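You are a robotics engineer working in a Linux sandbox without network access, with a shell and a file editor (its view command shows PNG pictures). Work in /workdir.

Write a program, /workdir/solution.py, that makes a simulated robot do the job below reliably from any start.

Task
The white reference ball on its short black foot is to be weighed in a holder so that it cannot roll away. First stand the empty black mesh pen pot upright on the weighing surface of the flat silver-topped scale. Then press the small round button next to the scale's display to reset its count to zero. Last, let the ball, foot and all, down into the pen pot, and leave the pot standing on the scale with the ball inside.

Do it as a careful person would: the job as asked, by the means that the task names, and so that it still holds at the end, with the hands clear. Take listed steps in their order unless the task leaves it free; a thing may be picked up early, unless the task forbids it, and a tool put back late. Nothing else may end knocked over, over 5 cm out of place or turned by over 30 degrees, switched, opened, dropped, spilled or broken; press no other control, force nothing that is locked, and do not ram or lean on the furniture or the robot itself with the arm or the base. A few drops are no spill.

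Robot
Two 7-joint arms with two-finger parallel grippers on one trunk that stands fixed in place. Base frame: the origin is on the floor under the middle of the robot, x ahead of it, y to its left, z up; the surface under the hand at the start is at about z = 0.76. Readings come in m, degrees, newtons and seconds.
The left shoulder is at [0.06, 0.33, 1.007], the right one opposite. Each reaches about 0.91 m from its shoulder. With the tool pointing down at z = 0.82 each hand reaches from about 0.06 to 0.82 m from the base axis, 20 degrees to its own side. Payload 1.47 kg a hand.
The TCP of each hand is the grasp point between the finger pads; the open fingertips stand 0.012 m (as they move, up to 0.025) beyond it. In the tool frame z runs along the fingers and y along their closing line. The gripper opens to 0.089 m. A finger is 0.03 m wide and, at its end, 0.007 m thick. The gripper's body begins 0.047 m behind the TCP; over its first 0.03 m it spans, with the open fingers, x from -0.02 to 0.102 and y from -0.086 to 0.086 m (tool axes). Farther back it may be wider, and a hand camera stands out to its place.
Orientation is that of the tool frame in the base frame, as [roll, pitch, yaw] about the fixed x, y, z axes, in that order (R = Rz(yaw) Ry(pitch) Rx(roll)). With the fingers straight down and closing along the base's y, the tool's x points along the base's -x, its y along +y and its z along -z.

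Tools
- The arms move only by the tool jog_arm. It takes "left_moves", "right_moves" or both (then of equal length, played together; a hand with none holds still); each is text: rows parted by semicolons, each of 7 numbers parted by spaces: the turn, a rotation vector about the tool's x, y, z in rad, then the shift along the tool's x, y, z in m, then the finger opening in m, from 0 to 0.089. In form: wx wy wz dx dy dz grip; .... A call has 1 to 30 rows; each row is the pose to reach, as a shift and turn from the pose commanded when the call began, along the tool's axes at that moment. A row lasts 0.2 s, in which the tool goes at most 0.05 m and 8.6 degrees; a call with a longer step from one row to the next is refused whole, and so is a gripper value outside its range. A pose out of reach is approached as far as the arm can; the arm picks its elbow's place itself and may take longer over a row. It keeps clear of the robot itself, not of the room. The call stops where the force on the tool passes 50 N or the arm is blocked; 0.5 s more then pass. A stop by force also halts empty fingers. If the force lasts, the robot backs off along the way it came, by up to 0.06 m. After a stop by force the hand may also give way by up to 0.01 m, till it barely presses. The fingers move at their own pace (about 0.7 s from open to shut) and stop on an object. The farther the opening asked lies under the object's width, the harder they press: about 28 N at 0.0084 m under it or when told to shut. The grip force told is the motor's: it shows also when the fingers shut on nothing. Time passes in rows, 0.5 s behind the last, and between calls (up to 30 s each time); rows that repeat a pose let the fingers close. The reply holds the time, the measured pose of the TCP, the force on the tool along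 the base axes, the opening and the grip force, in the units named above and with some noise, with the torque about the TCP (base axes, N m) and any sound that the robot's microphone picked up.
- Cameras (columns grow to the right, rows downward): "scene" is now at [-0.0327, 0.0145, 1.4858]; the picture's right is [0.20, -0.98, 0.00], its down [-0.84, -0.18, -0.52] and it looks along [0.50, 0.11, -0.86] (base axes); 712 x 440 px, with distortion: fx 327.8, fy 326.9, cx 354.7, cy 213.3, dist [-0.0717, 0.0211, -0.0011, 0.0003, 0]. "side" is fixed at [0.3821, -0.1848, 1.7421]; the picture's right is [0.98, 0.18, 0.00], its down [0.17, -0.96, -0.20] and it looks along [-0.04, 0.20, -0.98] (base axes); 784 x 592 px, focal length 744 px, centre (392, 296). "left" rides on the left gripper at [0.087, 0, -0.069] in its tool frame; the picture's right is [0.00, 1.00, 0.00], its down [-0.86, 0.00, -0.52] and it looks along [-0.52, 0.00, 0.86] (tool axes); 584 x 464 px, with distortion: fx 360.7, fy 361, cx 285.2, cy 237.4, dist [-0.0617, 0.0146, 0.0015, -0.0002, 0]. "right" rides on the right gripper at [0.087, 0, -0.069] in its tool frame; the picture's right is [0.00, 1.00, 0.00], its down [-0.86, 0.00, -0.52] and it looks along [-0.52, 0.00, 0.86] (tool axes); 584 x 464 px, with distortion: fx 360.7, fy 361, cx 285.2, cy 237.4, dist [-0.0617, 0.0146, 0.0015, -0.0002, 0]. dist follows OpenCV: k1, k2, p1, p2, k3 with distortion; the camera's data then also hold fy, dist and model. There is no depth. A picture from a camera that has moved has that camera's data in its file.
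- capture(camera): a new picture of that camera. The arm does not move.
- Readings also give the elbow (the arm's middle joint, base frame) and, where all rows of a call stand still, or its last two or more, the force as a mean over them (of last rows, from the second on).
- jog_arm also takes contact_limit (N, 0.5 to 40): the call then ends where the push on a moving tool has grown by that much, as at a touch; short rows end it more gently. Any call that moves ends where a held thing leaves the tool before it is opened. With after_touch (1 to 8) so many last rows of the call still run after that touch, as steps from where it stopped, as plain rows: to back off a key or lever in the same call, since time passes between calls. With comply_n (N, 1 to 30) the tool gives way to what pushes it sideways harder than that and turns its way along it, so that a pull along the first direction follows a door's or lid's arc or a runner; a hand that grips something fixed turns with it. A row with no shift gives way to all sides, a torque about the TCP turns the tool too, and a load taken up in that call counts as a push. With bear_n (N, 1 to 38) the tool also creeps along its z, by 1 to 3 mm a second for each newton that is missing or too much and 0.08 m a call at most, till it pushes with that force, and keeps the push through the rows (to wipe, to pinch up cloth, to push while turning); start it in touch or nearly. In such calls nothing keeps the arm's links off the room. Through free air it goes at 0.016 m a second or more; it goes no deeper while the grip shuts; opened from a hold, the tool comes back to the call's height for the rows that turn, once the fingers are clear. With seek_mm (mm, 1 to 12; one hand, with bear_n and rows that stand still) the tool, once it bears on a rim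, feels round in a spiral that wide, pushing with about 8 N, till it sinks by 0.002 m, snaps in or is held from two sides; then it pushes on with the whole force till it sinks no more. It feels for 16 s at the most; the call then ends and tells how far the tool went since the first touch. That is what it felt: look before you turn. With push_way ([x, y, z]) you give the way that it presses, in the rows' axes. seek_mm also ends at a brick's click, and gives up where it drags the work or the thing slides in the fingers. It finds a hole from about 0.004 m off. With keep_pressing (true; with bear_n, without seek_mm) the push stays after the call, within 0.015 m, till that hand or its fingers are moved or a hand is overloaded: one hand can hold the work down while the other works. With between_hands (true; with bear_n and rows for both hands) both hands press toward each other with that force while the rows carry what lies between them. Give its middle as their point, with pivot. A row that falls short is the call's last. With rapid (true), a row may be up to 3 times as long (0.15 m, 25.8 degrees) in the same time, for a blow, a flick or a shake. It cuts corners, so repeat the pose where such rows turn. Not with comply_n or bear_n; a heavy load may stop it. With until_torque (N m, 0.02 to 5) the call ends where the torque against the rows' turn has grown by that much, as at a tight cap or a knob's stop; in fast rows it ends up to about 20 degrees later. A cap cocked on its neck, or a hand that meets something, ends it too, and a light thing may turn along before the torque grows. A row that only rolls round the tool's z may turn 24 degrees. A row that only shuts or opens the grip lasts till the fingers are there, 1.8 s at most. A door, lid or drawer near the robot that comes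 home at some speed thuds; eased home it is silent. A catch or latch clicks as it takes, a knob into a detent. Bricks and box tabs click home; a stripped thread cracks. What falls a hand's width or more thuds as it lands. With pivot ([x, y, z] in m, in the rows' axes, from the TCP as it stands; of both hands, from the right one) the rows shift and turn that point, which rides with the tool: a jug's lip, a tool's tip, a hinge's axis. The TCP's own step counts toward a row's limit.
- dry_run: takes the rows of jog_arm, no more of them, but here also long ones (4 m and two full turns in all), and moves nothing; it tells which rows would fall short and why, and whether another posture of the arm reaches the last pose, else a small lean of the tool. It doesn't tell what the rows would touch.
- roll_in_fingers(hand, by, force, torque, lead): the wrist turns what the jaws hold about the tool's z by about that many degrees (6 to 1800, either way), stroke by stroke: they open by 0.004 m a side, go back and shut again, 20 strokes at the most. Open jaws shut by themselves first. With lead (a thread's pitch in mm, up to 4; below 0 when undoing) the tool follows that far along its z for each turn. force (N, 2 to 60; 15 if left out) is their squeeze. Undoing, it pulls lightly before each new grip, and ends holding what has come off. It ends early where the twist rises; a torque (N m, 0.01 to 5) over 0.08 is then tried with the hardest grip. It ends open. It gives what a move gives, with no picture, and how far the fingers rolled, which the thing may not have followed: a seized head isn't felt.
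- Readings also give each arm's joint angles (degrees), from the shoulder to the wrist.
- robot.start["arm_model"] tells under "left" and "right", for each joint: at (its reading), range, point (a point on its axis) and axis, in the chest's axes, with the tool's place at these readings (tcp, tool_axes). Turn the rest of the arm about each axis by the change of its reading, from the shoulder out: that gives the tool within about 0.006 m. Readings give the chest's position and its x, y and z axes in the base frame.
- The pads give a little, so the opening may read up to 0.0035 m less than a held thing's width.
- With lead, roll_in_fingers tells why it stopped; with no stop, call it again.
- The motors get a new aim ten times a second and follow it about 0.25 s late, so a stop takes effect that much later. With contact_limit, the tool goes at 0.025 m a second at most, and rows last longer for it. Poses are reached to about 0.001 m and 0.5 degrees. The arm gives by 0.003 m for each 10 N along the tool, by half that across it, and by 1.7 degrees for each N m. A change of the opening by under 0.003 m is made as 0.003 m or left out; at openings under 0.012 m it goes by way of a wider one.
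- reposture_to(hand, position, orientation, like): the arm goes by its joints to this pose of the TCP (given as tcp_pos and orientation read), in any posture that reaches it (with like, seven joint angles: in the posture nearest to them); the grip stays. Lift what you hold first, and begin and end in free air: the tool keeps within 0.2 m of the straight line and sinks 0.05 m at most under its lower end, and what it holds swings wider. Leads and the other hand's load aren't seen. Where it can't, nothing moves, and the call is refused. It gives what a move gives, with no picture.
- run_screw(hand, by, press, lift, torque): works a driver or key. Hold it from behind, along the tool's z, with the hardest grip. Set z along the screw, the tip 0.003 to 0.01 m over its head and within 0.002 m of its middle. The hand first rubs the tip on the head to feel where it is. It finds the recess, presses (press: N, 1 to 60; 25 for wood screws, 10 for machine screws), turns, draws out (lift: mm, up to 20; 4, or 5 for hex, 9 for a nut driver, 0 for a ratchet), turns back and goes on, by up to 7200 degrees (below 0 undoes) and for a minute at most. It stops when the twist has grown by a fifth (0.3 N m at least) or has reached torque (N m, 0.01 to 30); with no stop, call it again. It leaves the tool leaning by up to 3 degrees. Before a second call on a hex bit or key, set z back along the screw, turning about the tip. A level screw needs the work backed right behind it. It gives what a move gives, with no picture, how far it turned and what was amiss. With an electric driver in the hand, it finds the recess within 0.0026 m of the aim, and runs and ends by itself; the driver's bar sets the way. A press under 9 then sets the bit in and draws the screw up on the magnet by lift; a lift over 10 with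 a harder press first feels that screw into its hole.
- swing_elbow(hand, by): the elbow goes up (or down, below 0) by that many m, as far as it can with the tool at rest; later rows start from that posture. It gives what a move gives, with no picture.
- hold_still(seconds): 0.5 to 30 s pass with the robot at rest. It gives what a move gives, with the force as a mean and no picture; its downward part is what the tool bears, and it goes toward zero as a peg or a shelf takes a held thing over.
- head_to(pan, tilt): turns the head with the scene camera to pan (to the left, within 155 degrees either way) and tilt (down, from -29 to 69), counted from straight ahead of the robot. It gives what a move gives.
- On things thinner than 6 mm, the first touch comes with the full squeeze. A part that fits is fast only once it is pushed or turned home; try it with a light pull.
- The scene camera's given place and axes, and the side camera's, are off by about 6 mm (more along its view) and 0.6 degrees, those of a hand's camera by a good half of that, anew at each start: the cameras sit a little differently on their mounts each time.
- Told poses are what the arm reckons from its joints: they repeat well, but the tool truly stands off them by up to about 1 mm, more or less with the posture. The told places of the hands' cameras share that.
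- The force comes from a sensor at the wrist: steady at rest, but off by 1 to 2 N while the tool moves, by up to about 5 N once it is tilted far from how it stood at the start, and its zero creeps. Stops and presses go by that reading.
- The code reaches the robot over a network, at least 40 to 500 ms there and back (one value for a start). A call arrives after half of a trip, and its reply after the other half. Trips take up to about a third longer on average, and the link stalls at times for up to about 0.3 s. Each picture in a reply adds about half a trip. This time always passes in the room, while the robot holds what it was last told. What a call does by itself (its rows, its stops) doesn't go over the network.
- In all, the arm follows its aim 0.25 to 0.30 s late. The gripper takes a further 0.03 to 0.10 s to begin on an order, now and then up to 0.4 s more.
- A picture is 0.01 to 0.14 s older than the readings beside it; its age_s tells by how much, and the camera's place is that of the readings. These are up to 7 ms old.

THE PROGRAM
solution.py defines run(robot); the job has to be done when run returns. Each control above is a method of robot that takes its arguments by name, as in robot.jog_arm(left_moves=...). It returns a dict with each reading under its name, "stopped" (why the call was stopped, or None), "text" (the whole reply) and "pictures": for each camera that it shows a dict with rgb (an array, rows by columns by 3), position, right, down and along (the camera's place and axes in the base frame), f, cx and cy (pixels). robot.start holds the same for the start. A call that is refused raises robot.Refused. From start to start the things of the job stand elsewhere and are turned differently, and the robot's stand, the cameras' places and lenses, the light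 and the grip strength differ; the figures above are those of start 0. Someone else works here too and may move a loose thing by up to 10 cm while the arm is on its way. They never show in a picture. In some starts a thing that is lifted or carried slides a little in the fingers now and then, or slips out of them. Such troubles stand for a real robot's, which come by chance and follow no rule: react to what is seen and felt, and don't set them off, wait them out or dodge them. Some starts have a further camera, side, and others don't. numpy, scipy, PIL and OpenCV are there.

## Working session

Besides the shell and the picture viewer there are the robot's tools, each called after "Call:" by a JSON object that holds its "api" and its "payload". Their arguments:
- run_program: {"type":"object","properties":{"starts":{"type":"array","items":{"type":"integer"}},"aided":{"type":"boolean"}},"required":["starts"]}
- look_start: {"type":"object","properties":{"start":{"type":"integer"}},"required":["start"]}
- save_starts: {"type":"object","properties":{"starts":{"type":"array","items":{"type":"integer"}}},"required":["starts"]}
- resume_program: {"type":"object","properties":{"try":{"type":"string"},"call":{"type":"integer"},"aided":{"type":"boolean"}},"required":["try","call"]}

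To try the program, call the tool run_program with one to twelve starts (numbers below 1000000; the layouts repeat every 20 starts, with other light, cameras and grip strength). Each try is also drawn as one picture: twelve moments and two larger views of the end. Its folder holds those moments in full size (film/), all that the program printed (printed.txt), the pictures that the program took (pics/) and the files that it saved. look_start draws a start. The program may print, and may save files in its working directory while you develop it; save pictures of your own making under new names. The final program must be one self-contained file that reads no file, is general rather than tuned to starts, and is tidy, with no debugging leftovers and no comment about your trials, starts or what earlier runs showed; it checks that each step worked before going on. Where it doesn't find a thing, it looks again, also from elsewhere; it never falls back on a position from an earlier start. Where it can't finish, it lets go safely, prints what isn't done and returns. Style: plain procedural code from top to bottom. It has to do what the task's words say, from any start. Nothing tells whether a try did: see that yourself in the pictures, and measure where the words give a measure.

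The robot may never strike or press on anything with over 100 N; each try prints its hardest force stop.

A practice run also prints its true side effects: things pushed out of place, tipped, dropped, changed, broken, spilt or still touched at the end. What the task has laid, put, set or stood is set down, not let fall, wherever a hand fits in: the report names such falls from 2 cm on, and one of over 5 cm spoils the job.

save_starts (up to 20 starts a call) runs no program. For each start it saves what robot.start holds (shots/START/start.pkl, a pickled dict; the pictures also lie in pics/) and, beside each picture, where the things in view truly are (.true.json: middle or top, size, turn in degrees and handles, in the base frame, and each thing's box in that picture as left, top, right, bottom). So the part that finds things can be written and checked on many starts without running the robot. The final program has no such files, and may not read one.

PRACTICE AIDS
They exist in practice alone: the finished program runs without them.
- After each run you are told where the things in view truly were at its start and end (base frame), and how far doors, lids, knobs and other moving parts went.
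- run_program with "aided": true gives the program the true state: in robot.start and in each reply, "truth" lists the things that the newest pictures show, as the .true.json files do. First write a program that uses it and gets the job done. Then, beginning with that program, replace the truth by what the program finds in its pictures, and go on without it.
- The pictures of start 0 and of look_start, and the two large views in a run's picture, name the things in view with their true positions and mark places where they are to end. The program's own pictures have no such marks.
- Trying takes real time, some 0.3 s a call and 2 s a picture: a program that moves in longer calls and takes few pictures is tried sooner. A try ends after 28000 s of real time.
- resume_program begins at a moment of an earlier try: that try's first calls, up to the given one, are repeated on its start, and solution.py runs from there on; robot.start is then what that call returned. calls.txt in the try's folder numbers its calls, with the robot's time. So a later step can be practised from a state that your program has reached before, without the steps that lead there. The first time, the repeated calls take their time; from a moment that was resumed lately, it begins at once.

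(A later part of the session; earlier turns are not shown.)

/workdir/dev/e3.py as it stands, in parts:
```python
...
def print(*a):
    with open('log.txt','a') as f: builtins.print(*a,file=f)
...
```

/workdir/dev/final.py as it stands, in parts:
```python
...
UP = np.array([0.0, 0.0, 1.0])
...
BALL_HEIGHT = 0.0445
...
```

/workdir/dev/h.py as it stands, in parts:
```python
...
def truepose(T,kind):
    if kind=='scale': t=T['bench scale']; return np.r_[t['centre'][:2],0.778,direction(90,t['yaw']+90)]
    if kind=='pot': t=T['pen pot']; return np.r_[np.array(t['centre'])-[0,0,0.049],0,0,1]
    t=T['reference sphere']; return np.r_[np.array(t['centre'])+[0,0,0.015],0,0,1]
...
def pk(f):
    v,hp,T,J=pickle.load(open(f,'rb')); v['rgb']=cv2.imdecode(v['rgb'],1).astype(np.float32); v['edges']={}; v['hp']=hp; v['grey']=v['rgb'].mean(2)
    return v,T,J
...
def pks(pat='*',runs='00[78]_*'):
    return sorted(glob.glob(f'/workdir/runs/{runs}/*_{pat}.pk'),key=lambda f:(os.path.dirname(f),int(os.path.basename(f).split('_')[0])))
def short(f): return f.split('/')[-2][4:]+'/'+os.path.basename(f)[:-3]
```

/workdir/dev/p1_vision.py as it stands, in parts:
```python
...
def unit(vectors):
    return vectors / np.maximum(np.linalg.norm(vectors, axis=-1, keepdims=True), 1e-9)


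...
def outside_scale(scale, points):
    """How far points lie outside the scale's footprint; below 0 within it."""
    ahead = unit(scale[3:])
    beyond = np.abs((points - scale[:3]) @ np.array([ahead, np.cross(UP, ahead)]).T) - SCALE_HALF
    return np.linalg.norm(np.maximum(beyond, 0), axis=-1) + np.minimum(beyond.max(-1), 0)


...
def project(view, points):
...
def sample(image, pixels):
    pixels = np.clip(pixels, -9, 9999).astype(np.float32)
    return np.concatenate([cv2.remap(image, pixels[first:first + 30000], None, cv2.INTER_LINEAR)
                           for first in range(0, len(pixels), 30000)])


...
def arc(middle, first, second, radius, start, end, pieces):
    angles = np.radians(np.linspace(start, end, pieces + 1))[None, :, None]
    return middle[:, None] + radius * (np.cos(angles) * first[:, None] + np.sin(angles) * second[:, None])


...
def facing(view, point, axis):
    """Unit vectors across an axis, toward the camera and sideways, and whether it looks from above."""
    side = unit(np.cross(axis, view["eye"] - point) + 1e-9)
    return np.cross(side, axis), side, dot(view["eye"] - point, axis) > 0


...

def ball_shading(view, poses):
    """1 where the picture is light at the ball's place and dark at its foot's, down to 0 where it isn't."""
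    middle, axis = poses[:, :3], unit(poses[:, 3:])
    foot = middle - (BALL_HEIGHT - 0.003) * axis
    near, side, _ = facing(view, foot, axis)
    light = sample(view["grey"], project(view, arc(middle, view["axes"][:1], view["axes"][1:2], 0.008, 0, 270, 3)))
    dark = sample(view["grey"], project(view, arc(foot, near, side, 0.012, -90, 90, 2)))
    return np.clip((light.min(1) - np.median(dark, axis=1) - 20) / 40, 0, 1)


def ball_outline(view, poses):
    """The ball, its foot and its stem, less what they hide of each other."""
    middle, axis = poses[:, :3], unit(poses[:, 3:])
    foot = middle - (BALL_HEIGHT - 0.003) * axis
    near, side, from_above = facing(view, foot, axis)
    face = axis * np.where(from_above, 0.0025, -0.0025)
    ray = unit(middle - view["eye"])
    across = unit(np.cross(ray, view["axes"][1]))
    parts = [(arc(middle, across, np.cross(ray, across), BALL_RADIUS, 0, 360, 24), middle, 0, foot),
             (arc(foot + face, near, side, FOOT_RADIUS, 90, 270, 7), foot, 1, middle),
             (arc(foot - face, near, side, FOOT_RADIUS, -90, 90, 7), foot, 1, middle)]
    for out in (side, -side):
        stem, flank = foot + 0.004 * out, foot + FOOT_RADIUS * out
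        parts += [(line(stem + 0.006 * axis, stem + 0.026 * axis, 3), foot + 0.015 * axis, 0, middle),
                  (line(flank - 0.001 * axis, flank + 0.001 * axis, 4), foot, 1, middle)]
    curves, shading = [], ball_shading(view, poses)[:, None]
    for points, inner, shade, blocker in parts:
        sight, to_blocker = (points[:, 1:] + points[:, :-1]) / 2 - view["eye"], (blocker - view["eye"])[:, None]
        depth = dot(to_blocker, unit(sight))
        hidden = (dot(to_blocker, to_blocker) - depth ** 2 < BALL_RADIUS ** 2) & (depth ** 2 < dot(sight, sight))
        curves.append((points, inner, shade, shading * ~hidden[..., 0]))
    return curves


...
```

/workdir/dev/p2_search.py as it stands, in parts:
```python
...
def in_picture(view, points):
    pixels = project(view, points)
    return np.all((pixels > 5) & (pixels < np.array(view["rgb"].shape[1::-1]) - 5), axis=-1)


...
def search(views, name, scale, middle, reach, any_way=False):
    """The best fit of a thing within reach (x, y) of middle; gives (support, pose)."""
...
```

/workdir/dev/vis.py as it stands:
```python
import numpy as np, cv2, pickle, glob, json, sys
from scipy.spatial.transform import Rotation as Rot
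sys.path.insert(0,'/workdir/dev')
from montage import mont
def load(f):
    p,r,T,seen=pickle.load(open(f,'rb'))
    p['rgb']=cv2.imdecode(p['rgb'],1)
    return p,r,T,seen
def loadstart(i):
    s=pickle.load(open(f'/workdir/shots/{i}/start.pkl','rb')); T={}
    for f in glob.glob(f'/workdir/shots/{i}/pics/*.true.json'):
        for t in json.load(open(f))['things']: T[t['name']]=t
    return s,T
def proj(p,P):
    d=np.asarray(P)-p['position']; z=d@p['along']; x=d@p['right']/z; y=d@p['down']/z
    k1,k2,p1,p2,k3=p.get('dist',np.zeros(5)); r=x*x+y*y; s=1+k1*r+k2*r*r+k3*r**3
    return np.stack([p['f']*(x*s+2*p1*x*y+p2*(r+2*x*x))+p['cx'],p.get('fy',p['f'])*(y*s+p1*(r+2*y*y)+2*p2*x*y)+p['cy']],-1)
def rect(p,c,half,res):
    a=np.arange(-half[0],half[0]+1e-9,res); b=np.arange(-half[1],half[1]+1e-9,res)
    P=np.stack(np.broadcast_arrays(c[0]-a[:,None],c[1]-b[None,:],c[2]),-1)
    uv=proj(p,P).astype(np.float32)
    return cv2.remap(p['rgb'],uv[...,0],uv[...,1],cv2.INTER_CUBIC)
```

```bash
cd /workdir/dev && cat p2_search.py p3_motion.py
```

```text
# ---------------------------------------------------------------- searching a picture
# step: the search grid's width. sure: the support from which a thing counts as seen.
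# tilts: how it may rest after a fall. rings: (place on its axis, radius) of its surface.
# holds: (place on its axis, how far beyond the TCP) where it may be gripped, best first.
# hovers: how far off the hand looks before it grips. slack: how far it may slide in the grip.

THINGS = {
    "scale": {"outline": scale_outline, "step": 0.008, "sure": 0.30},
    "pot": {"outline": pot_outline, "step": 0.003, "sure": 0.14, "tilts": (15,),
            "rings": ((0, POT_RADIUS), (POT_HEIGHT / 2, POT_RADIUS), (POT_HEIGHT, POT_RADIUS)),
            "holds": ((POT_HEIGHT - 0.030, 0), (POT_HEIGHT - 0.015, 0)), "hovers": (0.09, 0.06),
            "opening": OPEN, "width": 0.079, "tip": 0.015, "slack": 0.006},
    "ball": {"outline": ball_outline, "step": 0.004, "sure": 0.26, "tilts": (65, 92, 118),
             "rings": ((-BALL_HEIGHT, FOOT_RADIUS), (-0.005, 0.0145), (0.005, 0.0145)),
             "holds": ((0, 0.0155), (0, 0.018)), "hovers": (0.065, 0.035),
             "opening": 0.05, "width": 0.0295, "tip": 0.0225, "slack": 0.003},
}


def surface_points(name, poses, pieces):
    origin, axis = poses[:, :3], unit(poses[:, 3:])
    side = unit(np.cross(axis, UP) + (1e-6, 0, 0))
    return np.hstack([arc(origin + along * axis, side, np.cross(axis, side), radius, 0, 360, pieces)
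                      for along, radius in THINGS[name]["rings"]])


def settle(name, poses, scale):
    """The poses, raised or lowered till the thing rests on the table or on the scale."""
    if name == "scale":
        return np.c_[poses[:, :2], np.full(len(poses), TABLE + SCALE_HEIGHT), poses[:, 3:]]
    points = surface_points(name, poses, 4 if name == "ball" else 12)
    floor = TABLE + SCALE_HEIGHT * (outside_scale(scale, points) < 0)
    return np.c_[poses[:, :3] + UP * (floor - points[..., 2]).max(1, keepdims=True), poses[:, 3:]]


def in_picture(view, points):
    pixels = project(view, points)
    return np.all((pixels > 5) & (pixels < np.array(view["rgb"].shape[1::-1]) - 5), axis=-1)


def candidates(views, name, scale, spots, any_way):
    """The poses of a thing at spots: as it is meant to stand, or else any way it may have come to rest."""
    if name == "scale":
        postures = [(90, heading) for heading in (range(0, 360, 6) if any_way else range(-18, 19, 6))]
    elif any_way:
        postures = [(tilt, heading) for tilt in THINGS[name]["tilts"] for heading in range(0, 360, 15)]
        near_edge = spots[np.abs(outside_scale(scale, spots)) < 0.045]
    else:
        postures = [(0, 0)]
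    found = [np.zeros((0, 6))]
    for tilt, heading in postures:
        places = near_edge if 0 < tilt < 85 or tilt > 95 else spots
        if len(places):
            poses = settle(name, np.c_[places, np.tile(direction(tilt, heading), (len(places), 1))], scale)
            if name == "ball":
                poses = poses[np.max([ball_shading(view, poses) for view in views], axis=0) > 0.3]
            found.append(poses)
    return np.vstack(found)


def search(views, name, scale, middle, reach, any_way=False):
    """The best fit of a thing within reach (x, y) of middle; gives (support, pose)."""
    outline, step = THINGS[name]["outline"], THINGS[name]["step"]
    x, y = np.meshgrid(*(m + np.arange(-r, r + step / 2, step) for m, r in zip(middle, np.ones(2) * reach)))
    spots = np.c_[x.ravel(), y.ravel(), np.full(x.size, TABLE + 0.03)]
    poses = candidates(views, name, scale, spots[np.any([in_picture(view, spots) for view in views], axis=0)], any_way)
    if not len(poses):
        return 0.0, None
    distance = min(np.linalg.norm(poses[:, :3].mean(0) - view["eye"]) for view in views)
    blur = max(round(1.2 * step * views[0]["focal"][0] / distance) / 2, 1.5)
    poses = poses[np.argsort(-support(views, outline, poses, blur))]
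    if name == "scale":
        spread = (step, step, 0, 0.04, 0.04, 0)
    elif any_way:
        spread = (step, step, step * (len(views) > 1), 0.08, 0.08, 0.08)
    else:
        spread = (step, step, 0, 0, 0, 0)
    fits = []
    while len(poses) and len(fits) < 5:
        fits.append(refine(views, outline, poses[0], spread, (blur, 1.2)))
        poses = poses[np.linalg.norm((poses - poses[0]) * (1, 1, 1, 0.03, 0.03, 0.03), axis=1) > 0.015]
    fit, pose = max(fits, key=lambda found: found[0])
    return fit, np.r_[pose[:3], unit(pose[3:])]


def display_shows_zero(view, scale):
    """Whether the display's writing is as short as "0 g"; it is centred, so more digits widen it."""
    along, across = np.meshgrid(np.arange(-8, 8.1, 0.5), np.arange(-25, 25.1, 0.5), indexing="ij")
    points = on_scale(scale, (DISPLAY[0] + along[..., None] / 1000, across[..., None] / 1000, DISPLAY[2]))
    grey = sample(view["grey"], project(view, points))
    ink = np.percentile(grey, 80) - grey.min(0)
    written = across[0][ink > 0.45 * ink.max()]
    return bool(ink.max() > 50 and -17 < written.min() < -9 and 9 < written.max() < 17)


# ---------------------------------------------------------------- moving the hands
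# A hand's pose is six numbers too: its TCP, its lean from straight down (x and y of a
# rotation vector) and its yaw, which is counted so that it never crosses the wrist's stop.

def orientation(poses):
    return Rotation.from_rotvec(poses[..., 3:] * (1, 1, 0)) * Rotation.from_rotvec(poses[..., 3:] * UP) * DOWN


def make_pose(position, rotation):
    back = -rotation.apply(UP)
    lean = unit(np.cross(UP, back)) * np.arccos(np.clip(back[..., 2:], -1, 1))
    yaw = (Rotation.from_rotvec(lean).inv() * rotation * DOWN.inv()).as_rotvec()[..., 2:]
    return np.concatenate([position, lean[..., :2], (yaw - WRIST_STOP) % (2 * np.pi) + WRIST_STOP], -1)


def pointing_down(position):
    return np.r_[position, 0, 0, 0]


def shifted(pose, by):
    return np.r_[pose[:3] + by, pose[3:]]


def at_height(pose, height):
    return shifted(pose, (height - pose[2]) * UP)


def backed_off(pose, distance):
    return shifted(pose, -distance * orientation(pose).apply(UP))


def hand_pose(job, hand):
    rotation = Rotation.from_euler("xyz", job["reading"][hand + "_orientation"], degrees=True)
    return make_pose(np.array(job["reading"][hand + "_tcp_pos"]), rotation)


def rows_through(job, hand, poses):
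    """The argument of jog_arm or dry_run that takes a hand through poses."""
    start = hand_pose(job, hand)
    to_tool = orientation(start).inv()
    turns = (to_tool * orientation(poses)).as_rotvec()
    for turn, before in zip(turns[1:], turns):
        if turn @ before < -1:
            turn -= 2 * np.pi * unit(turn)
    rows = np.c_[turns, to_tool.apply(poses[:, :3] - start[:3]), np.full(len(poses), job["opening"][hand])]
    return {hand + "_moves": ";".join(" ".join(f"{value:.5f}" for value in row) for row in rows)}


def move(job, hand, goal, step=0.04, limit=None):
    """Go straight to goal, or till a touch of limit newtons; True if the hand arrives unhindered."""
    guard = {"contact_limit": limit} if limit else {}
    while True:
        start = hand_pose(job, hand)
        turn = np.linalg.norm(goal[3:5] - start[3:5]) + abs(goal[5] - start[5])
        count = int(max(np.linalg.norm(goal[:3] - start[:3]) / step, np.degrees(turn) / 7.5)) + 1
        poses = np.linspace(start, goal, count + 1)[1:23]
        job["reading"] = job["robot"].jog_arm(**rows_through(job, hand, poses), **guard)
        miss = hand_pose(job, hand) - poses[-1]
        if job["reading"]["stopped"] or np.linalg.norm(miss[:3]) > 0.005 or np.linalg.norm(miss[3:]) > 0.06:
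            return False
        if len(poses) == count:
            return True


def set_fingers(job, hand, opening):
    """Open or shut the fingers with the hand at rest; gives the opening that they reach."""
    job["opening"][hand] = opening
    job["reading"] = job["robot"].jog_arm(**rows_through(job, hand, np.array([hand_pose(job, hand)] * 2)))
    return job["reading"][hand + "_grip_width"]


def over_the_top(start, goal, height):
    """The stops of a way that rises to height, crosses and sinks to goal."""
    return [at_height(start, max(start[2], height)), at_height(goal, max(goal[2], height)), goal]


def follow(job, hand, stops, step=0.04):
    for stop in stops:
        if np.abs(stop - hand_pose(job, hand))[:3].max() > 0.0015 or np.abs(stop - hand_pose(job, hand)).max() > 0.02:
            if not move(job, hand, stop, step):
                return False
    return True


def travel(job, hand, goal):
    """Take the empty hand to goal, above whatever stands on the table."""
    return follow(job, hand, over_the_top(hand_pose(job, hand), goal, TRAVEL_HEIGHT))


def reachable(job, hand, stops):
    stops = [hand_pose(job, hand)] + stops
    poses = np.vstack([np.linspace(start, end, 8)[1:] for start, end in zip(stops, stops[1:])])
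    return "short" not in job["robot"].dry_run(**rows_through(job, hand, poses))["text"]


# ---------------------------------------------------------------- planning

def hand_points(name):
    """Points over the fingers, knuckles, body and wrist of a hand that is opened for a thing (tool frame)."""
    pad, tip = THINGS[name]["opening"] / 2, THINGS[name]["tip"]
    boxes = (((-0.015, 0.015, 3), (pad, pad + 0.008, 2), (tip - 0.035, tip, 3)),
             ((-0.015, 0.015, 3), (pad, pad + 0.023, 2), (-0.047, tip - 0.035, 3)),
             ((-0.020, 0.102, 7), (0, pad + 0.042, 5), (-0.077, -0.047, 2)),
             ((-0.050, 0.102, 6), (0, 0.055, 3), (-0.250, -0.090, 5)))
    half = np.vstack([np.stack(np.meshgrid(*(np.linspace(*span) for span in box)), -1).reshape(-1, 3)
                      for box in boxes])
    return np.vstack([half, half * (1, -1, 1)])


def clearance(job, poses, points):
    """For each pose of a hand, how far points that ride with it stay off the table, the scale and the pot."""
    points = poses[:, None, :3] + points @ orientation(poses).as_matrix().transpose(0, 2, 1)
    height = points[..., 2] - TABLE
    gaps = [height, np.maximum(outside_scale(job["scale"], points), height - SCALE_HEIGHT)]
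    if job["pot"] is not None:
        offset, axis = points - job["pot"][:3], job["pot"][3:]
        gaps.append(np.maximum(np.linalg.norm(np.cross(offset, axis), axis=-1) - POT_RADIUS,
                               np.abs(offset @ axis - POT_HEIGHT / 2) - POT_HEIGHT / 2))
    return np.min(gaps, axis=(0, 2))


def turn_between(axis, other):
    return Rotation.from_rotvec(unit(np.cross(axis, other)) * np.radians(angle_between(axis, other)))


def plan_grasp(job, hand, name):
    """A clear and reachable grip across the thing's axis, with the tool as near to that axis as may be.

    A positive slant has the camera on top once the thing is upright, which leaves more room below.
    """
    thing, origin, axis = THINGS[name], job[name][:3], job[name][3:]
    hold, spin, slant = (part.ravel() for part in np.meshgrid(range(2), range(0, 360, 15), range(-40, 81, 5)))
    along, beyond = np.array(thing["holds"])[hold].T[..., None]
    rotations = turn_between(UP, axis) * Rotation.from_euler("ZY", np.c_[spin, slant], degrees=True) * DOWN
    grasps = make_pose(origin + along * axis - beyond * rotations.apply(UP), rotations)
    lean, yaw = np.degrees(np.linalg.norm(grasps[:, 3:5], axis=1)), np.degrees(grasps[:, 5])
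    cost = np.abs(slant) + 0.8 * lean + 0.05 * np.abs(yaw) + 15 * hold
    cost[clearance(job, grasps, hand_points(name)) < 0.002] = np.inf
    for best in np.argsort(cost)[:40]:
        hover = backed_off(grasps[best], thing["hovers"][0])
        way = over_the_top(hand_pose(job, hand), hover, TRAVEL_HEIGHT)[1:] + [grasps[best]]
        if (cost[best] < np.inf
                and clearance(job, np.linspace(hover, grasps[best], 10), hand_points(name)).min() >= 0.002
                and reachable(job, hand, way)):
            return grasps[best]
    return None


def plan_carry(job, hand, name, held, spot):
    """The stops of a low, clear and reachable way that ends with the held thing upright at spot."""
    start = hand_pose(job, hand)
    upright = turn_between(orientation(start).apply(held[3:]), UP) * orientation(start)
    rotations = Rotation.from_euler("z", np.arange(0, 360, 15)[:, None], degrees=True) * upright
    goals = make_pose(spot - rotations.apply(held[:3]), rotations)
    toward_room = unit(np.array([-1, 1.5 * SIDES[hand], 0]))
    cost = rotations.apply(UP) @ toward_room + 0.1 * np.abs(goals[:, 5] - start[5])
    points = np.vstack([hand_points(name), surface_points(name, held[None], 12)[0]])
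    for goal in goals[np.argsort(cost)]:
        for height in np.arange(max(start[2], goal[2]), TRAVEL_HEIGHT + 0.06, 0.015):
            stops = over_the_top(start, goal, height)
            way = np.vstack([np.linspace(stops[0], stops[1], 20), np.linspace(stops[1], goal, 5)])
            if clearance(job, way, points).min() > 0.004:
                if reachable(job, hand, stops):
                    return stops
                break
    return None
```

```bash
cd /workdir/dev && cat p4_steps.py p9_dev.py build.sh h.py b3.py
```

```text
# ---------------------------------------------------------------- looking

def look(job, hand):
    picture = job["robot"].capture(camera=hand)["pictures"][hand]
    return make_view(picture, orientation(hand_pose(job, hand)).apply(job["shift"][hand]))


def to_lookout(job, hand):
    job["opening"][hand] = OPEN
    travel(job, hand, pointing_down(np.multiply(LOOKOUTS[job["misses"] % len(LOOKOUTS)], (1, SIDES[hand], 1))))


def calibrate(job):
    """Learn from the open fingers in its picture how each hand's camera sits on its mount."""
    for hand in SIDES:
        to_lookout(job, hand)
    for hand in SIDES:
        opening, pose = set_fingers(job, hand, OPEN), hand_pose(job, hand)
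        picture = job["robot"].capture(camera=hand)["pictures"][hand]
        fit, shift = camera_shift(picture, pose[:3], orientation(pose), opening)
        job["shift"][hand] = shift * (fit > 0.35)


def survey(job):
    """Take both hands up to their lookouts, the lower one first, and look over the table."""
    for hand in sorted(SIDES, key=lambda hand: hand_pose(job, hand)[2]):
        to_lookout(job, hand)
    job["views"] = [look(job, hand) for hand in SIDES]


def find(job, name):
    """Search the whole table for a thing, from one pair of lookouts after the other."""
    thing = THINGS[name]
    for _ in LOOKOUTS:
        for any_way in (False, True):
            fit, pose = max((search([view], name, job["scale"], (0.48, 0), (0.24, 0.55), any_way)
                             for view in job["views"]), key=lambda found: found[0])
            if fit >= thing["sure"]:
                if name == "scale":
                    pose = search(job["views"], name, None, pose, 0.008, any_way)[1]
                job[name] = pose
                return
        job["misses"] += 1
        survey(job)
    raise Unfinished(f"the {name} is nowhere to be seen")


def confirm(job, view, name, within):
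    """Whether a thing is seen within so far of where it was last; if so, its place is brought up to date."""
    spread = (0.004, 0.004, 0, 0, 0, 0)
    fit, pose = refine([view], THINGS[name]["outline"], job[name], spread, (5.0, 1.2))
    if fit < THINGS[name]["sure"] or np.linalg.norm(pose[:3] - job[name][:3]) > within:
        return False
    job[name] = pose
    return True


def stands_upright(pose):
    return angle_between(pose[3:], UP) < 4


def inspect(job, hand, name):
    """Look at a thing from two sides to learn how it stands or lies; True if both pictures show it."""
    thing, views = THINGS[name], []
    for side in (0.045, -0.045):
        offset = (0.04 * (job["misses"] % 3 - 1), side * SIDES[hand], 0)
        travel(job, hand, at_height(pointing_down(job[name][:3] + offset), TRAVEL_HEIGHT + 0.01))
        views.append(look(job, hand))
    fit, pose = search(views, name, job["scale"], job[name], 0.05)
    if fit < 0.45:
        fallen_fit, fallen = search(views, name, job["scale"], job[name], 0.045, any_way=True)
        if fallen_fit > fit + 0.05 and angle_between(fallen[3:], UP) > (35 if name == "ball" else 6):
            pose = fallen
    if pose is None or min(support([view], thing["outline"], pose[None], 1.2)[0] for view in views) < thing["sure"]:
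        return False
    job[name] = pose
    return True


def depth_in_hand(job, hand, name, held):
    """How much farther along the fingers than held (its pose in the tool frame) a thing is seen to be."""
    pose, depths = hand_pose(job, hand), np.arange(-0.008, 0.04, 0.0005)
    rotation = orientation(pose)
    poses = np.c_[pose[:3] + rotation.apply(held[:3] + depths[:, None] * UP),
                  np.tile(rotation.apply(held[3:]), (len(depths), 1))]
    return depths[support([look(job, hand)], THINGS[name]["outline"], poses, 2.0).argmax()]


# ---------------------------------------------------------------- handling

def nearer_hand(job, point):
    return "left" if np.cross(job["scale"][3:], point[:3] - job["scale"][:3])[2] > 0 else "right"


def holds(job, hand, name):
    return abs(job["reading"][hand + "_grip_width"] - THINGS[name]["width"]) < 0.005


def let_go(job, hand, name):
    """Open the fingers round a thing and draw the hand back along them."""
    set_fingers(job, hand, THINGS[name]["opening"])
    job["held"] = None
    move(job, hand, backed_off(hand_pose(job, hand), 0.06), 0.02)


def set_down(job, hand, name):
    """Lower what the hand holds till it is felt to rest, and let go of it."""
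    if holds(job, hand, name):
        move(job, hand, at_height(hand_pose(job, hand), TABLE + 0.02), 0.003, limit=3)
    let_go(job, hand, name)


def grip(job, hand, name):
    """Close the hand on a thing; gives the thing's pose in the tool frame, or None if it isn't gripped."""
    thing = THINGS[name]
    grasp = plan_grasp(job, hand, name) if inspect(job, hand, name) else None
    if grasp is None:
        job["misses"] += 1
        return None
    offset = shifted(grasp, -job[name][:3])
    job["opening"][hand] = thing["opening"]
    for distance, way in zip(thing["hovers"], (travel, move)):
        arrived = way(job, hand, backed_off(shifted(offset, job[name][:3]), distance))
        if not (arrived and confirm(job, look(job, hand), name, 0.004)):
            return None
    grasp = shifted(offset, job[name][:3])
    move(job, hand, backed_off(grasp, thing["hovers"][-1] - 0.003))
    if move(job, hand, grasp, 0.01, limit=4):
        set_fingers(job, hand, thing["width"] - 0.011)
    if not holds(job, hand, name):
        let_go(job, hand, name)
        return None
    job["held"] = hand, name
    to_tool = orientation(hand_pose(job, hand)).inv()
    return np.r_[to_tool.apply(job[name][:3] - hand_pose(job, hand)[:3]), to_tool.apply(job[name][3:])]


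def bring_beside_scale(job, hand, name):
    """Pick a thing up and bring it, upright and low, next to the pan; gives its pose in the tool frame.

    A thing that has slid, or that can't be held along its axis, is stood there for a new grip; this
    gives None, as does any other mishap.
    """
    held = grip(job, hand, name)
    if held is None:
        return None
    depth = depth_in_hand(job, hand, name, held)
    job[name] = None
    spot = on_scale(job["scale"], (PAN[0], SIDES[hand] * (SCALE_HALF[1] + 0.065), 0.012 - THINGS[name]["rings"][0][0]))
    stops = plan_carry(job, hand, name, held, spot)
    if stops and follow(job, hand, stops, 0.03) and holds(job, hand, name):
        if stands_upright(-held) and depth_in_hand(job, hand, name, held) - depth < THINGS[name]["slack"]:
            return held
    set_down(job, hand, name)
    return None


# ---------------------------------------------------------------- the job's steps

def pot_on_pan(job):
    return stands_upright(job["pot"]) and np.linalg.norm(job["pot"][:3] - on_scale(job["scale"], PAN)) < 0.025


def stand_pot(job):
    hand = nearer_hand(job, job["pot"])
    held = bring_beside_scale(job, hand, "pot")
    if held is None:
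        return
    beside, watcher = hand_pose(job, hand), "left" if hand == "right" else "right"
    if confirm(job, look(job, watcher), "scale", 0.008):
        over_pan = at_height(shifted(beside, on_scale(job["scale"], PAN) - beside[:3]), beside[2])
        if not (move(job, hand, over_pan, 0.02, limit=2) and confirm(job, look(job, watcher), "scale", 0.012)):
            move(job, hand, beside, 0.02, limit=4)
    set_down(job, hand, "pot")


def sees_zero(job):
    """Read the display from several places, since a lamp's reflection may hide it."""
    for hand, offset in (("left", (0, 0.17, 0.2)), ("left", (-0.06, 0.22, 0.18)), ("right", (0, -0.2, 0.2))):
        travel(job, hand, pointing_down(on_scale(job["scale"], np.add(DISPLAY, offset))))
        view = look(job, hand)
        if confirm(job, view, "scale", 0.02) and display_shows_zero(view, job["scale"]):
            return True
        to_lookout(job, hand)
    return False


def zero_scale(job):
    hand = nearer_hand(job, on_scale(job["scale"], BUTTON))
    job["opening"][hand] = 0
    travel(job, hand, pointing_down(on_scale(job["scale"], np.add(BUTTON, (-0.02, 0, 0.09)))))
    if not confirm(job, look(job, hand), "scale", 0.008):
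        return
    touch = pointing_down(on_scale(job["scale"], BUTTON) + SHUT_TIP * UP)
    pressed = (move(job, hand, shifted(touch, 0.01 * UP))
               and not move(job, hand, shifted(touch, -0.01 * UP), 0.002, limit=8))
    to_lookout(job, hand)
    job["zeroed"] = pressed and sees_zero(job)


def lower_ball(job):
    hand = nearer_hand(job, job["ball"])
    held = bring_beside_scale(job, hand, "ball")
    if held is None:
        return
    beside = hand_pose(job, hand)
    rim = job["pot"][2] + POT_HEIGHT
    raised = at_height(beside, rim + 0.018 + BALL_HEIGHT + held[2])
    job["offered"] = True
    if (follow(job, hand, [raised, shifted(raised, (job["pot"][:3] - raised[:3]) * (1, 1, 0))])
            and confirm(job, look(job, hand), "pot", 0.012)):
        over_pot = np.r_[job["pot"][:2], raised[2:]]
        if follow(job, hand, [over_pot, at_height(over_pot, rim - KNUCKLES + 0.016)], 0.03):
            move(job, hand, at_height(over_pot, rim - KNUCKLES - 0.01), 0.003, limit=2)
            if holds(job, hand, "ball") and hand_pose(job, hand)[2] < rim - KNUCKLES + 0.008:
                move(job, hand, shifted(hand_pose(job, hand), 0.003 * UP))
                set_fingers(job, hand, THINGS["ball"]["width"] + 0.0035)
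                job["held"] = None
    move(job, hand, at_height(hand_pose(job, hand), raised[2]), 0.02)
    if job["held"] and holds(job, hand, "ball"):
        follow(job, hand, [raised, beside])
        set_down(job, hand, "ball")
    job["held"] = None


def ball_in_pot(job):
    """Look down into the pot, from two places if need be."""
    for hand, ahead in (("left", 0.04), ("right", 0.01)):
        travel(job, hand, pointing_down(job["pot"][:3] + (ahead, 0, POT_HEIGHT + 0.11)))
        view = look(job, hand)
        to_lookout(job, hand)
        for any_way in (False, True):
            fit, ball = search([view], "ball", job["scale"], job["pot"], 0.025, any_way)
            if fit >= THINGS["ball"]["sure"] and np.linalg.norm(ball[:2] - job["pot"][:2]) < POT_RADIUS - 0.008:
                return True
    return False


def do_job(job):
    """Look over the table and take the step that is due, till the ball is seen in the pot."""
    calibrate(job)
    for _ in range(20):
        survey(job)
        find(job, "scale")
        find(job, "pot")
        job["placed"] = pot_on_pan(job)
        if not job["placed"]:
            stand_pot(job)
        elif not job["zeroed"]:
            zero_scale(job)
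        elif job["offered"] and ball_in_pot(job):
            return
        else:
            find(job, "ball")
            lower_ball(job)
    raise Unfinished("a step keeps failing")


def run(robot):
    job = {"robot": robot, "reading": robot.start, "opening": dict.fromkeys(SIDES, OPEN), "shift": {},
           "scale": None, "pot": None, "ball": None, "held": None, "views": [], "misses": 0,
           "placed": False, "zeroed": False, "offered": False}
    try:
        do_job(job)
        print("Done: the pot stands on the zeroed scale with the ball inside.")
    except (Unfinished, robot.Refused) as reason:
        left_undone = ["standing the pot on the scale"] * (not job["placed"])
        left_undone += ["zeroing the scale"] * (not job["zeroed"]) + ["letting the ball into the pot"]
        print(f"Not done: {', '.join(left_undone)} ({reason}).")
        if job["held"]:
            set_down(job, *job["held"])
        for hand in SIDES:
            to_lookout(job, hand)


# ================= development wrapper
import pickle, time, inspect as _inspect
np.set_printoptions(precision=4, suppress=True, linewidth=250)
_T = {}; _N = [0]; _JOB = [None]
_NAMES = {"pot": "pen pot", "ball": "reference sphere", "scale": "bench scale"}
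def _log(*a):
    with open("log.txt", "a") as f: print("%6.1f" % (_JOB[0]["reading"]["clock"] if _JOB[0] else 0), *a, file=f)
def _truth(r):
    t = r.get("truth")
    if not t: return
    for x in (t["things"] if isinstance(t, dict) else t):
        k = x["name"]
        if k in _T and k in _NAMES.values() and (np.linalg.norm(np.array(x["centre"]) - _T[k]["centre"]) > 0.0015 or x.get("tilt") != _T[k].get("tilt")):
            _log("   TRUTH", k, x["centre"], "tilt", x.get("tilt"))
        _T[k] = x
def _err(name, pose):
    if pose is None or _NAMES[name] not in _T: return ""
    c = pose[:3] + unit(pose[3:]) * {"pot": 0.049, "ball": -0.015, "scale": 0}[name] - UP * 0.009 * (name == "scale")
    return "err %s tilt %.0f/%s" % (((c - _T[_NAMES[name]]["centre"]) * 1000).round(1), angle_between(pose[3:], UP), _T[_NAMES[name]].get("tilt"))
_look, _move, _search, _refine, _set = look, move, search, refine, set_fingers
def look(job, hand):
    r = job["robot"].capture(camera=hand); p = r["pictures"][hand]; _truth(r); _N[0] += 1
    v = make_view(p, orientation(hand_pose(job, hand)).apply(job["shift"][hand]))
    q = dict(v); q["rgb"] = cv2.imencode(".jpg", p["rgb"], [1, 98])[1]
    who = _inspect.stack()[1].function.strip("<>")
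    pickle.dump((q, hand_pose(job, hand), dict(_T), {k: job[k] for k in _NAMES}), open("%02d_%s_%s.pk" % (_N[0], who, hand), "wb"))
    _log("look", _N[0], who, hand)
    return v
def move(job, hand, goal, step=0.04, limit=None):
    _JOB[0] = job
    ok = _move(job, hand, goal, step, limit); r = job["reading"]; p = hand_pose(job, hand)
    _log("move", hand[0], p[:3], np.degrees(p[3:]).round(), "miss", ((p - goal)[:3] * 1000).round(1), "lim", limit, "F", r[hand + "_contact_force"], "w", r[hand + "_grip_width"], "" if ok else "FALSE " + (r["stopped"] or "")[:90])
    return ok
def set_fingers(job, hand, opening):
    w = _set(job, hand, opening); _log("fingers", hand, round(opening, 4), w, job["reading"][hand + "_gripper_force"]); return w
def search(views, name, scale, middle, reach, any_way=False):
    t = time.time(); fit, pose = _search(views, name, scale, middle, reach, any_way)
    _log("  search", name, len(views), reach, any_way, "fit %.2f" % fit, pose, _err(name, pose), "%.1fs" % (time.time() - t))
    return fit, pose
def refine(views, outline, pose, spread, blurs=(3.0, 1.2)):
    fit, new = _refine(views, outline, pose, spread, blurs)
    who = _inspect.stack()[1].function
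    if who == "confirm":
        name = outline.__name__.split("_")[0]
        _log("  confirm", name, "fit %.2f" % fit, "moved", ((new - pose)[:2] * 1000).round(1), _err(name, new))
    return fit, new
def _wrap(name):
    f = globals()[name]
    def g(*a, **k):
        if name in ("stand_pot", "zero_scale", "lower_ball", "set_down"): _log(">>>", name)
        r = f(*a, **k)
        if name not in ("stand_pot", "zero_scale", "lower_ball", "set_down"): _log("<<<", name, r)
        return r
    globals()[name] = g
for _n in "stand_pot zero_scale lower_ball set_down camera_shift inspect depth_in_hand plan_grasp display_shows_zero ball_in_pot grip".split(): _wrap(_n)
#!/bin/bash
cd /workdir/dev
cat p0_head.py p1_vision.py p2_search.py p3_motion.py p4_steps.py > final.py
if [ "$1" = final ]; then cp final.py ../solution.py; else cat final.py p9_dev.py "$@" > ../solution.py; fi
python -m py_compile ../solution.py && wc -l final.py
import sys,os,glob,pickle,time; sys.path.insert(0,'/workdir/dev')
exec(open('/workdir/dev/p0_head.py').read()+open('/workdir/dev/p1_vision.py').read()+open('/workdir/dev/p2_search.py').read())
from vis import load,loadstart,mont
np.set_printoptions(precision=3,suppress=True,linewidth=200)
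def rot(r,h): return Rotation.from_euler('xyz',r[h+'_orientation'],degrees=True)
def calib(d,h):
    f=f'{d}/cal2_{h}.npy'
    if not os.path.exists(f):
        p,r,T,_=load(sorted(glob.glob(f'{d}/*survey_{h}.pkl'))[0]); s,x=camera_shift(p,np.array(r[h+'_tcp_pos']),rot(r,h),r[h+'_grip_width']); np.save(f,np.r_[x,s])
    return np.load(f)[:3]
def getview(f):
    p,r,T,seen=load(f); h=f[:-4].split('_')[-1]
    v=make_view(p,0 if h=='scene' else rot(r,h).apply(calib(os.path.dirname(f),h))); v['r']=r
    return v,T
def truepose(T,kind):
    if kind=='scale': t=T['bench scale']; return np.r_[t['centre'][:2],0.778,direction(90,t['yaw']+90)]
    if kind=='pot': t=T['pen pot']; return np.r_[np.array(t['centre'])-[0,0,0.049],0,0,1]
    t=T['reference sphere']; return np.r_[np.array(t['centre'])+[0,0,0.015],0,0,1]
OUT=dict(scale=scale_outline,pot=pot_outline,ball=ball_outline)
def draw(v,outline,P,z=1.0,im=None):
    if im is None: im=cv2.resize(v['rgb'].astype(np.uint8),None,fx=z,fy=z,interpolation=cv2.INTER_CUBIC)
    for l,c,s,seen in outline(v,np.array([P],float)):
        for u in project(v,l[0]): cv2.circle(im,(int((u[0]+.5)*z),int((u[1]+.5)*z)),1,(255,0,0) if s>0 else (0,200,0),-1)
    return im
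DIRS=sorted(glob.glob('/workdir/runs/005_*'))+[f'/workdir/runs/004_start{i}' for i in(0,1,2,5)]
def pk(f):
    v,hp,T,J=pickle.load(open(f,'rb')); v['rgb']=cv2.imdecode(v['rgb'],1).astype(np.float32); v['edges']={}; v['hp']=hp; v['grey']=v['rgb'].mean(2)
    return v,T,J
def crop(v,c,half=0.06,size=300):
    u=project(v,np.array(c,float)); r=half*v['focal'][0]/np.linalg.norm(c-v['eye'])
    M=np.array([[2*r/size,0,u[0]-r],[0,2*r/size,u[1]-r]])
    return cv2.warpAffine(v['rgb'].astype(np.uint8),M,(size,size),flags=cv2.INTER_CUBIC|cv2.WARP_INVERSE_MAP),M
def pks(pat='*',runs='00[78]_*'):
    return sorted(glob.glob(f'/workdir/runs/{runs}/*_{pat}.pk'),key=lambda f:(os.path.dirname(f),int(os.path.basename(f).split('_')[0])))
def short(f): return f.split('/')[-2][4:]+'/'+os.path.basename(f)[:-3]
import sys
src=open('h.py').read()
exec(src)
import multiprocessing as mp
mod=sys.argv[1:]
code=open('p1_vision.py').read()
if 'soft4' in mod: code=code.replace('(size + 8)','(size + 4)')
if 'soft2' in mod: code=code.replace('(size + 8)','(size + 2)')
if 'centre' in mod: code=code.replace('''arc(middle, view["axes"][:1], view["axes"][1:2], 0.008, 0, 270, 3)))''','''middle[:, None] + [(0, 0), (0.009, 0), (-0.009, 0), (0, 0.009), (0, -0.009)] @ view["axes"][:2]))''').replace('return np.clip((light.min(1) - np.median(dark, axis=1) - 20) / 40, 0, 1)','return np.clip((2 * light.min(1) - light.max(1) - np.median(dark, axis=1) + 20) / 100, 0, 1)')
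exec(code); exec(open('p2_search.py').read())
def num(f): return int(os.path.basename(f).split('_')[0])
def tru(f):
    v,T,J=pk(f); S=truepose(T,'scale'); t=T['reference sphere']; c=np.array(t['centre'])
    if not(in_picture(v,c+UP*0.03) and in_picture(v,c-UP*0.03)): return None
    inpot=np.linalg.norm(c[:2]-T['pen pot']['centre'][:2])<0.03
    who=f.split('_')[-2]
    if inpot and who!='pot': return None
    s,x=search([v],'ball',S,c,0.012 if t['tilt']<10 else 0.025,t['tilt']>10)
    return (who+(' lying' if t['tilt']>10 else '')),s,short(f)
def fal(f):
    v,T,J=pk(f); S=truepose(T,'scale'); c=np.array(T['reference sphere']['centre'])
    return [search([v],'ball',S,(0.48,-0.3),(0.24,0.25),aw)[0] for aw in(False,True)]
fs=[f for p in('survey_left','inspect_left','grip_left','ball_in_pot_left') for f in pks(p) if num(f)<50 and not(p=='survey_left' and 3<num(f)<20)]
ff=[pks('survey_right',os.path.basename(d))[1] for d in sorted(glob.glob('/workdir/runs/008_*'))]
with mp.Pool(2) as p: R=[r for r in p.map(tru,fs) if r]; F=np.array(p.map(fal,ff))
print(mod)
for k in sorted({r[0] for r in R}):
    a=sorted((r[1],r[2]) for r in R if r[0]==k); print('  %-14s n%3d min %.2f (%s) p10 %.2f med %.2f'%(k,len(a),a[0][0],a[0][1],a[len(a)//10][0],a[len(a)//2][0]))
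print('  false upright',np.sort(F[:,0])[-4:].round(2),'any',np.sort(F[:,1])[-4:].round(2))
```

```bash
cd /workdir/dev && cat > b4.py <<'E'
exec(open('h.py').read())
import multiprocessing as mp
def num(f): return int(os.path.basename(f).split('_')[0])
def cols(v,p):
    poses=p[None]; middle, axis = poses[:, :3], unit(poses[:, 3:])
    foot = middle - (BALL_HEIGHT - 0.003) * axis
    near, side, _ = facing(v, foot, axis)
    l=sample(v["rgb"], project(v, arc(middle, v["axes"][:1], v["axes"][1:2], 0.008, 0, 270, 3)))[0]
    d=sample(v["rgb"], project(v, arc(foot, near, side, 0.012, -90, 90, 2)))[0]
    return l,d
def tru(f):
    v,T,J=pk(f); S=truepose(T,'scale'); t=T['reference sphere']; c=np.array(t['centre'])
    if not(in_picture(v,c+UP*0.03) and in_picture(v,c-UP*0.03)): return None
    if np.linalg.norm(c[:2]-T['pen pot']['centre'][:2])<0.03: return None
    s,x=search([v],'ball',S,c,0.012 if t['tilt']<10 else 0.025,t['tilt']>10)
    l,d=cols(v,x)
    return short(f),s,l.mean(0),np.median(d,0)
def fal(f):
    v,T,J=pk(f); S=truepose(T,'scale'); out=[]
    for aw in (False,True):
        s,x=search([v],'ball',S,(0.48,-0.3),(0.24,0.25),aw)
        if x is not None: l,d=cols(v,x); out.append((short(f),aw,round(s,2),x[:3],l.mean(0).round(),np.median(d,0).round()))
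    return out
fs=[pks('survey_left',os.path.basename(d))[1] for d in sorted(glob.glob('/workdir/runs/008_*'))]+[pks('inspect_left',os.path.basename(d))[0] for d in sorted(glob.glob('/workdir/runs/008_*'))]
ff=[pks('survey_right',os.path.basename(d))[1] for d in sorted(glob.glob('/workdir/runs/008_*'))]
with mp.Pool(2) as p: R=[r for r in p.map(tru,fs) if r]; F=p.map(fal,ff)
for r in R: print(r[0],'%.2f'%r[1],r[2].round(),r[3].round())
for o in F:
    for r in o: print(*r)
E
time python b4.py
```

```text
start13/11_survey_left 0.39 [252. 254. 254.] [138. 145. 162.]
start14/11_survey_left 0.41 [255. 255. 255.] [108. 103. 105.]
start15/11_survey_left 0.42 [248. 246. 247.] [109. 108. 117.]
start16/11_survey_left 0.50 [247. 247. 245.] [ 93.  96. 101.]
start17/11_survey_left 0.44 [249. 244. 252.] [106. 105. 118.]
start18/11_survey_left 0.42 [229. 232. 233.] [119. 121. 129.]
start19/06_survey_left 0.50 [221. 220. 230.] [112. 113. 127.]
start21/09_survey_left 0.38 [241. 239. 230.] [111. 111. 111.]
start22/11_survey_left 0.43 [249. 248. 246.] [102. 105. 110.]
start23/11_survey_left 0.44 [252. 253. 254.] [101. 104. 109.]
start24/09_survey_left 0.43 [241. 242. 239.] [102. 103. 107.]
start8/11_survey_left 0.49 [250. 241. 235.] [65. 62. 71.]
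start13/17_inspect_left 0.44 [244. 249. 252.] [122. 128. 139.]
start14/17_inspect_left 0.31 [255. 254. 254.] [141. 136. 142.]
start15/17_inspect_left 0.41 [245. 241. 242.] [117. 115. 120.]
start16/17_inspect_left 0.40 [255. 255. 254.] [129. 129. 135.]
start17/17_inspect_left 0.39 [248. 244. 251.] [128. 126. 136.]
start18/17_inspect_left 0.41 [220. 223. 224.] [105. 108. 113.]
start19/22_inspect_left 0.44 [248. 246. 253.] [125. 123. 135.]
start21/25_inspect_left 0.37 [243. 241. 232.] [123. 124. 122.]
start22/17_inspect_left 0.42 [246. 243. 240.] [123. 122. 126.]
start23/17_inspect_left 0.44 [237. 238. 238.] [110. 110. 116.]
start24/25_inspect_left 0.42 [246. 246. 242.] [131. 132. 134.]
start8/17_inspect_left 0.44 [237. 229. 223.] [108. 103. 105.]
start13/12_survey_right False 0.15 [ 0.371 -0.307  0.804] [103. 114. 129.] [36. 44. 58.]
start13/12_survey_right True 0.23 [ 0.715 -0.262  0.775] [211. 181. 133.] [96. 71. 29.]
start14/12_survey_right False 0.28 [ 0.698 -0.251  0.804] [236. 242. 252.] [125.  82.  23.]
start14/12_survey_right True 0.28 [ 0.664 -0.186  0.775] [229. 233. 246.] [100.  65.  15.]
start15/12_survey_right False 0.23 [ 0.697 -0.299  0.804] [202. 209. 220.] [135. 100.  44.]
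start15/12_survey_right True 0.24 [ 0.659 -0.234  0.775] [195. 200. 208.] [124.  93.  46.]
start16/12_survey_right False 0.13 [ 0.369 -0.308  0.804] [111. 119. 131.] [45. 51. 62.]
start16/12_survey_right True 0.23 [ 0.706 -0.234  0.775] [196. 204. 220.] [116.  93.  52.]
start17/12_survey_right False 0.22 [ 0.649 -0.253  0.804] [248. 246. 254.] [129.  84.  26.]
start17/12_survey_right True 0.29 [ 0.613 -0.246  0.775] [227. 187. 125.] [141.  94.  42.]
start18/12_survey_right False 0.17 [ 0.404 -0.32   0.804] [216. 224. 240.] [120. 127. 140.]
start18/12_survey_right True 0.25 [ 0.714 -0.168  0.775] [211. 173. 125.] [115.  80.  28.]
start19/07_survey_right False 0.22 [ 0.695 -0.199  0.804] [219. 220. 233.] [120.  78.  24.]
start19/07_survey_right True 0.26 [ 0.66  -0.138  0.775] [213. 213. 224.] [101.  71.  44.]
start21/10_survey_right False 0.24 [ 0.647 -0.3    0.804] [208. 212. 220.] [131. 101.  47.]
start21/10_survey_right True 0.22 [ 0.685 -0.155  0.775] [209. 214. 223.] [40. 41. 45.]
start22/12_survey_right False 0.26 [ 0.691 -0.301  0.804] [219. 232. 249.] [153. 124.  67.]
start22/12_survey_right True 0.25 [ 0.658 -0.264  0.775] [229. 196. 145.] [129.  97.  48.]
start23/12_survey_right False 0.26 [ 0.698 -0.303  0.804] [211. 212. 223.] [131.  87.  34.]
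start23/12_survey_right True 0.23 [ 0.666 -0.234  0.775] [201. 200. 209.] [114.  83.  51.]
start24/10_survey_right False 0.27 [ 0.698 -0.248  0.804] [199. 207. 220.] [123.  88.  33.]
start24/10_survey_right True 0.26 [ 0.661 -0.184  0.775] [195. 204. 215.] [83. 58. 17.]
start8/12_survey_right False 0.24 [ 0.644 -0.301  0.804] [189. 193. 207.] [120.  90.  41.]
start8/12_survey_right True 0.25 [ 0.611 -0.235  0.775] [178. 181. 195.] [112.  81.  37.]
real	0m30.988s
user	0m58.628s
sys	0m0.739s
```

```bash
cd /workdir/dev && python - <<'E'
s=open('p1_vision.py').read()
a=s.index('def ball_shading'); b=s.index('def ball_outline')
s=s[:a]+'''def ball_shading(view, poses):
    """1 where the picture is light at the ball's place and dark grey at its foot's, down to 0 where it isn't."""
    middle, axis = poses[:, :3], unit(poses[:, 3:])
    foot = middle - (BALL_HEIGHT - 0.003) * axis
    near, side, _ = facing(view, foot, axis)
    light = sample(view["rgb"], project(view, arc(middle, view["axes"][:1], view["axes"][1:2], 0.008, 0, 270, 3)))
    dark = np.median(sample(view["rgb"], project(view, arc(foot, near, side, 0.012, -90, 90, 2))), axis=1)
    contrast, tint = light.min((1, 2)) - dark.mean(1), np.ptp(dark, axis=1)
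    return np.clip((contrast - 15) / 40, 0, 1) * np.clip((55 - tint) / 20, 0, 1)


'''+s[b:]
open('p1_vision.py','w').write(s)
E
time python b3.py; python b3.py soft4; python b3.py soft2
```

```text
[]
  grip           n 31 min 0.39 (start14/19_grip_left) p10 0.40 med 0.44
  inspect        n 32 min 0.27 (start14/18_inspect_left) p10 0.36 med 0.41
  inspect lying  n 11 min 0.30 (start21/41_inspect_left) p10 0.41 med 0.44
  pot            n 12 min 0.12 (start6/31_ball_in_pot_left) p10 0.13 med 0.16
  survey         n 21 min 0.04 (start22/20_survey_left) p10 0.36 med 0.44
  survey lying   n 13 min 0.39 (start21/42_survey_left) p10 0.43 med 0.53
  false upright [0.17 0.18 0.2  0.22] any [0.22 0.23 0.23 0.24]
['soft4']
  grip           n 31 min 0.46 (start14/20_grip_left) p10 0.49 med 0.53
  inspect        n 32 min 0.30 (start14/18_inspect_left) p10 0.43 med 0.49
  inspect lying  n 11 min 0.35 (start21/41_inspect_left) p10 0.49 med 0.53
  pot            n 12 min 0.16 (start18/26_ball_in_pot_left) p10 0.17 med 0.19
  survey         n 21 min 0.07 (start22/20_survey_left) p10 0.44 med 0.51
  survey lying   n 13 min 0.44 (start21/42_survey_left) p10 0.51 med 0.62
  false upright [0.2  0.23 0.24 0.25] any [0.27 0.27 0.27 0.28]
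['soft2']
  grip           n 31 min 0.53 (start14/20_grip_left) p10 0.56 med 0.60
  inspect        n 32 min 0.33 (start14/18_inspect_left) p10 0.50 med 0.55
  inspect lying  n 11 min 0.38 (start21/41_inspect_left) p10 0.51 med 0.61
  pot            n 12 min 0.21 (start22/31_ball_in_pot_left) p10 0.21 med 0.23
  survey         n 21 min 0.10 (start22/20_survey_left) p10 0.50 med 0.57
  survey lying   n 13 min 0.48 (start21/42_survey_left) p10 0.57 med 0.68
  false upright [0.23 0.26 0.27 0.28] any [0.31 0.33 0.34 0.34]
real	0m50.902s
user	1m34.668s
sys	0m1.946s
```

```bash
cd /workdir/dev && cat > b5.py <<'E'
exec(open('h.py').read())
import multiprocessing as mp
def num(f): return int(os.path.basename(f).split('_')[0])
def job(f):
    v,T,J=pk(f); S=truepose(T,'scale'); P=truepose(T,'pot'); t=time.time()
    s,x=search([v],'pot',S,(0.48,0),(0.24,0.55)); t=time.time()-t
    s2,x2=search([v],'pot',S,P,0.012)
    ss,xs=search([v],'scale',None,(0.48,0),(0.24,0.55))
    on=outside_scale(S,P[:3])<0
    return short(f),on,T['pen pot'].get('tilt'),s,np.linalg.norm(x[:2]-P[:2]),s2,t,ss,np.linalg.norm(xs[:2]-S[:2])
fs=[f for f in pks('survey_*','008_*') if num(f)<48]
with mp.Pool(2) as p: R=p.map(job,fs)
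pickle.dump(R,open('b5.pk','wb'))
for h in('left','right'):
  for on in(False,True):
    a=[r for r in R if r[0].endswith(h) and r[1]==on]
    ok=[r for r in a if r[4]<0.006]; bad=[r for r in a if r[4]>=0.006]
    print(h,'on scale' if on else 'table',len(a),'ok',len(ok),np.percentile([r[3] for r in ok],[0,10,50]).round(2) if ok else '', 'bad',[(round(r[3],2),round(r[5],2)) for r in bad],'t',np.mean([r[6] for r in a]).round(1))
    print('    scale ok',np.percentile([r[7] for r in a if r[8]<0.006],[0,10,50]).round(2),'bad',[(r[0],round(r[7],2)) for r in a if r[8]>=0.006])
E
time python b5.py
```

```text
left table 15 ok 1 [0.26 0.26 0.26] bad [(np.float64(0.02), 0.0), (np.float64(0.01), 0.0), (np.float64(0.1), 0.0), (np.float64(0.02), 0.0), (np.float64(0.03), 0.0), (np.float64(0.02), 0.0), (np.float64(0.04), 0.0), (np.float64(0.03), 0.0), (np.float64(0.08), 0.0), (np.float64(0.09), 0.0), (np.float64(0.09), 0.0), (np.float64(0.08), 0.0), (np.float64(0.02), 0.0), (np.float64(0.04), 0.0)] t 1.9
    scale ok [0.46 0.48 0.58] bad [('start17/01_survey_left', np.float64(0.64))]
left on scale 54 ok 45 [0.06 0.14 0.24] bad [(np.float64(0.32), np.float64(0.32)), (np.float64(0.32), np.float64(0.32)), (np.float64(0.26), np.float64(0.26)), (np.float64(0.05), 0.0), (np.float64(0.21), np.float64(0.21)), (np.float64(0.04), 0.0), (np.float64(0.21), np.float64(0.21)), (np.float64(0.05), 0.0), (np.float64(0.05), 0.0)] t 1.8
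    scale ok [0.4  0.47 0.54] bad [('start16/32_survey_left', np.float64(0.14)), ('start17/11_survey_left', np.float64(0.63)), ('start17/15_survey_left', np.float64(0.64)), ('start21/38_survey_left', np.float64(0.14)), ('start21/46_survey_left', np.float64(0.46)), ('start8/30_survey_left', np.float64(0.14)), ('start8/44_survey_left', np.float64(0.14))]
right table 15 ok 15 [0.37 0.46 0.55] bad [] t 1.9
    scale ok [0.45 0.49 0.62] bad []
right on scale 54 ok 52 [0.08 0.21 0.31] bad [(np.float64(0.13), np.float64(0.13)), (np.float64(0.12), np.float64(0.12))] t 1.8
    scale ok [0.31 0.46 0.59] bad [('start8/31_survey_right', np.float64(0.23)), ('start8/45_survey_right', np.float64(0.21))]
real	4m32.703s
user	8m39.382s
sys	0m8.660s
```

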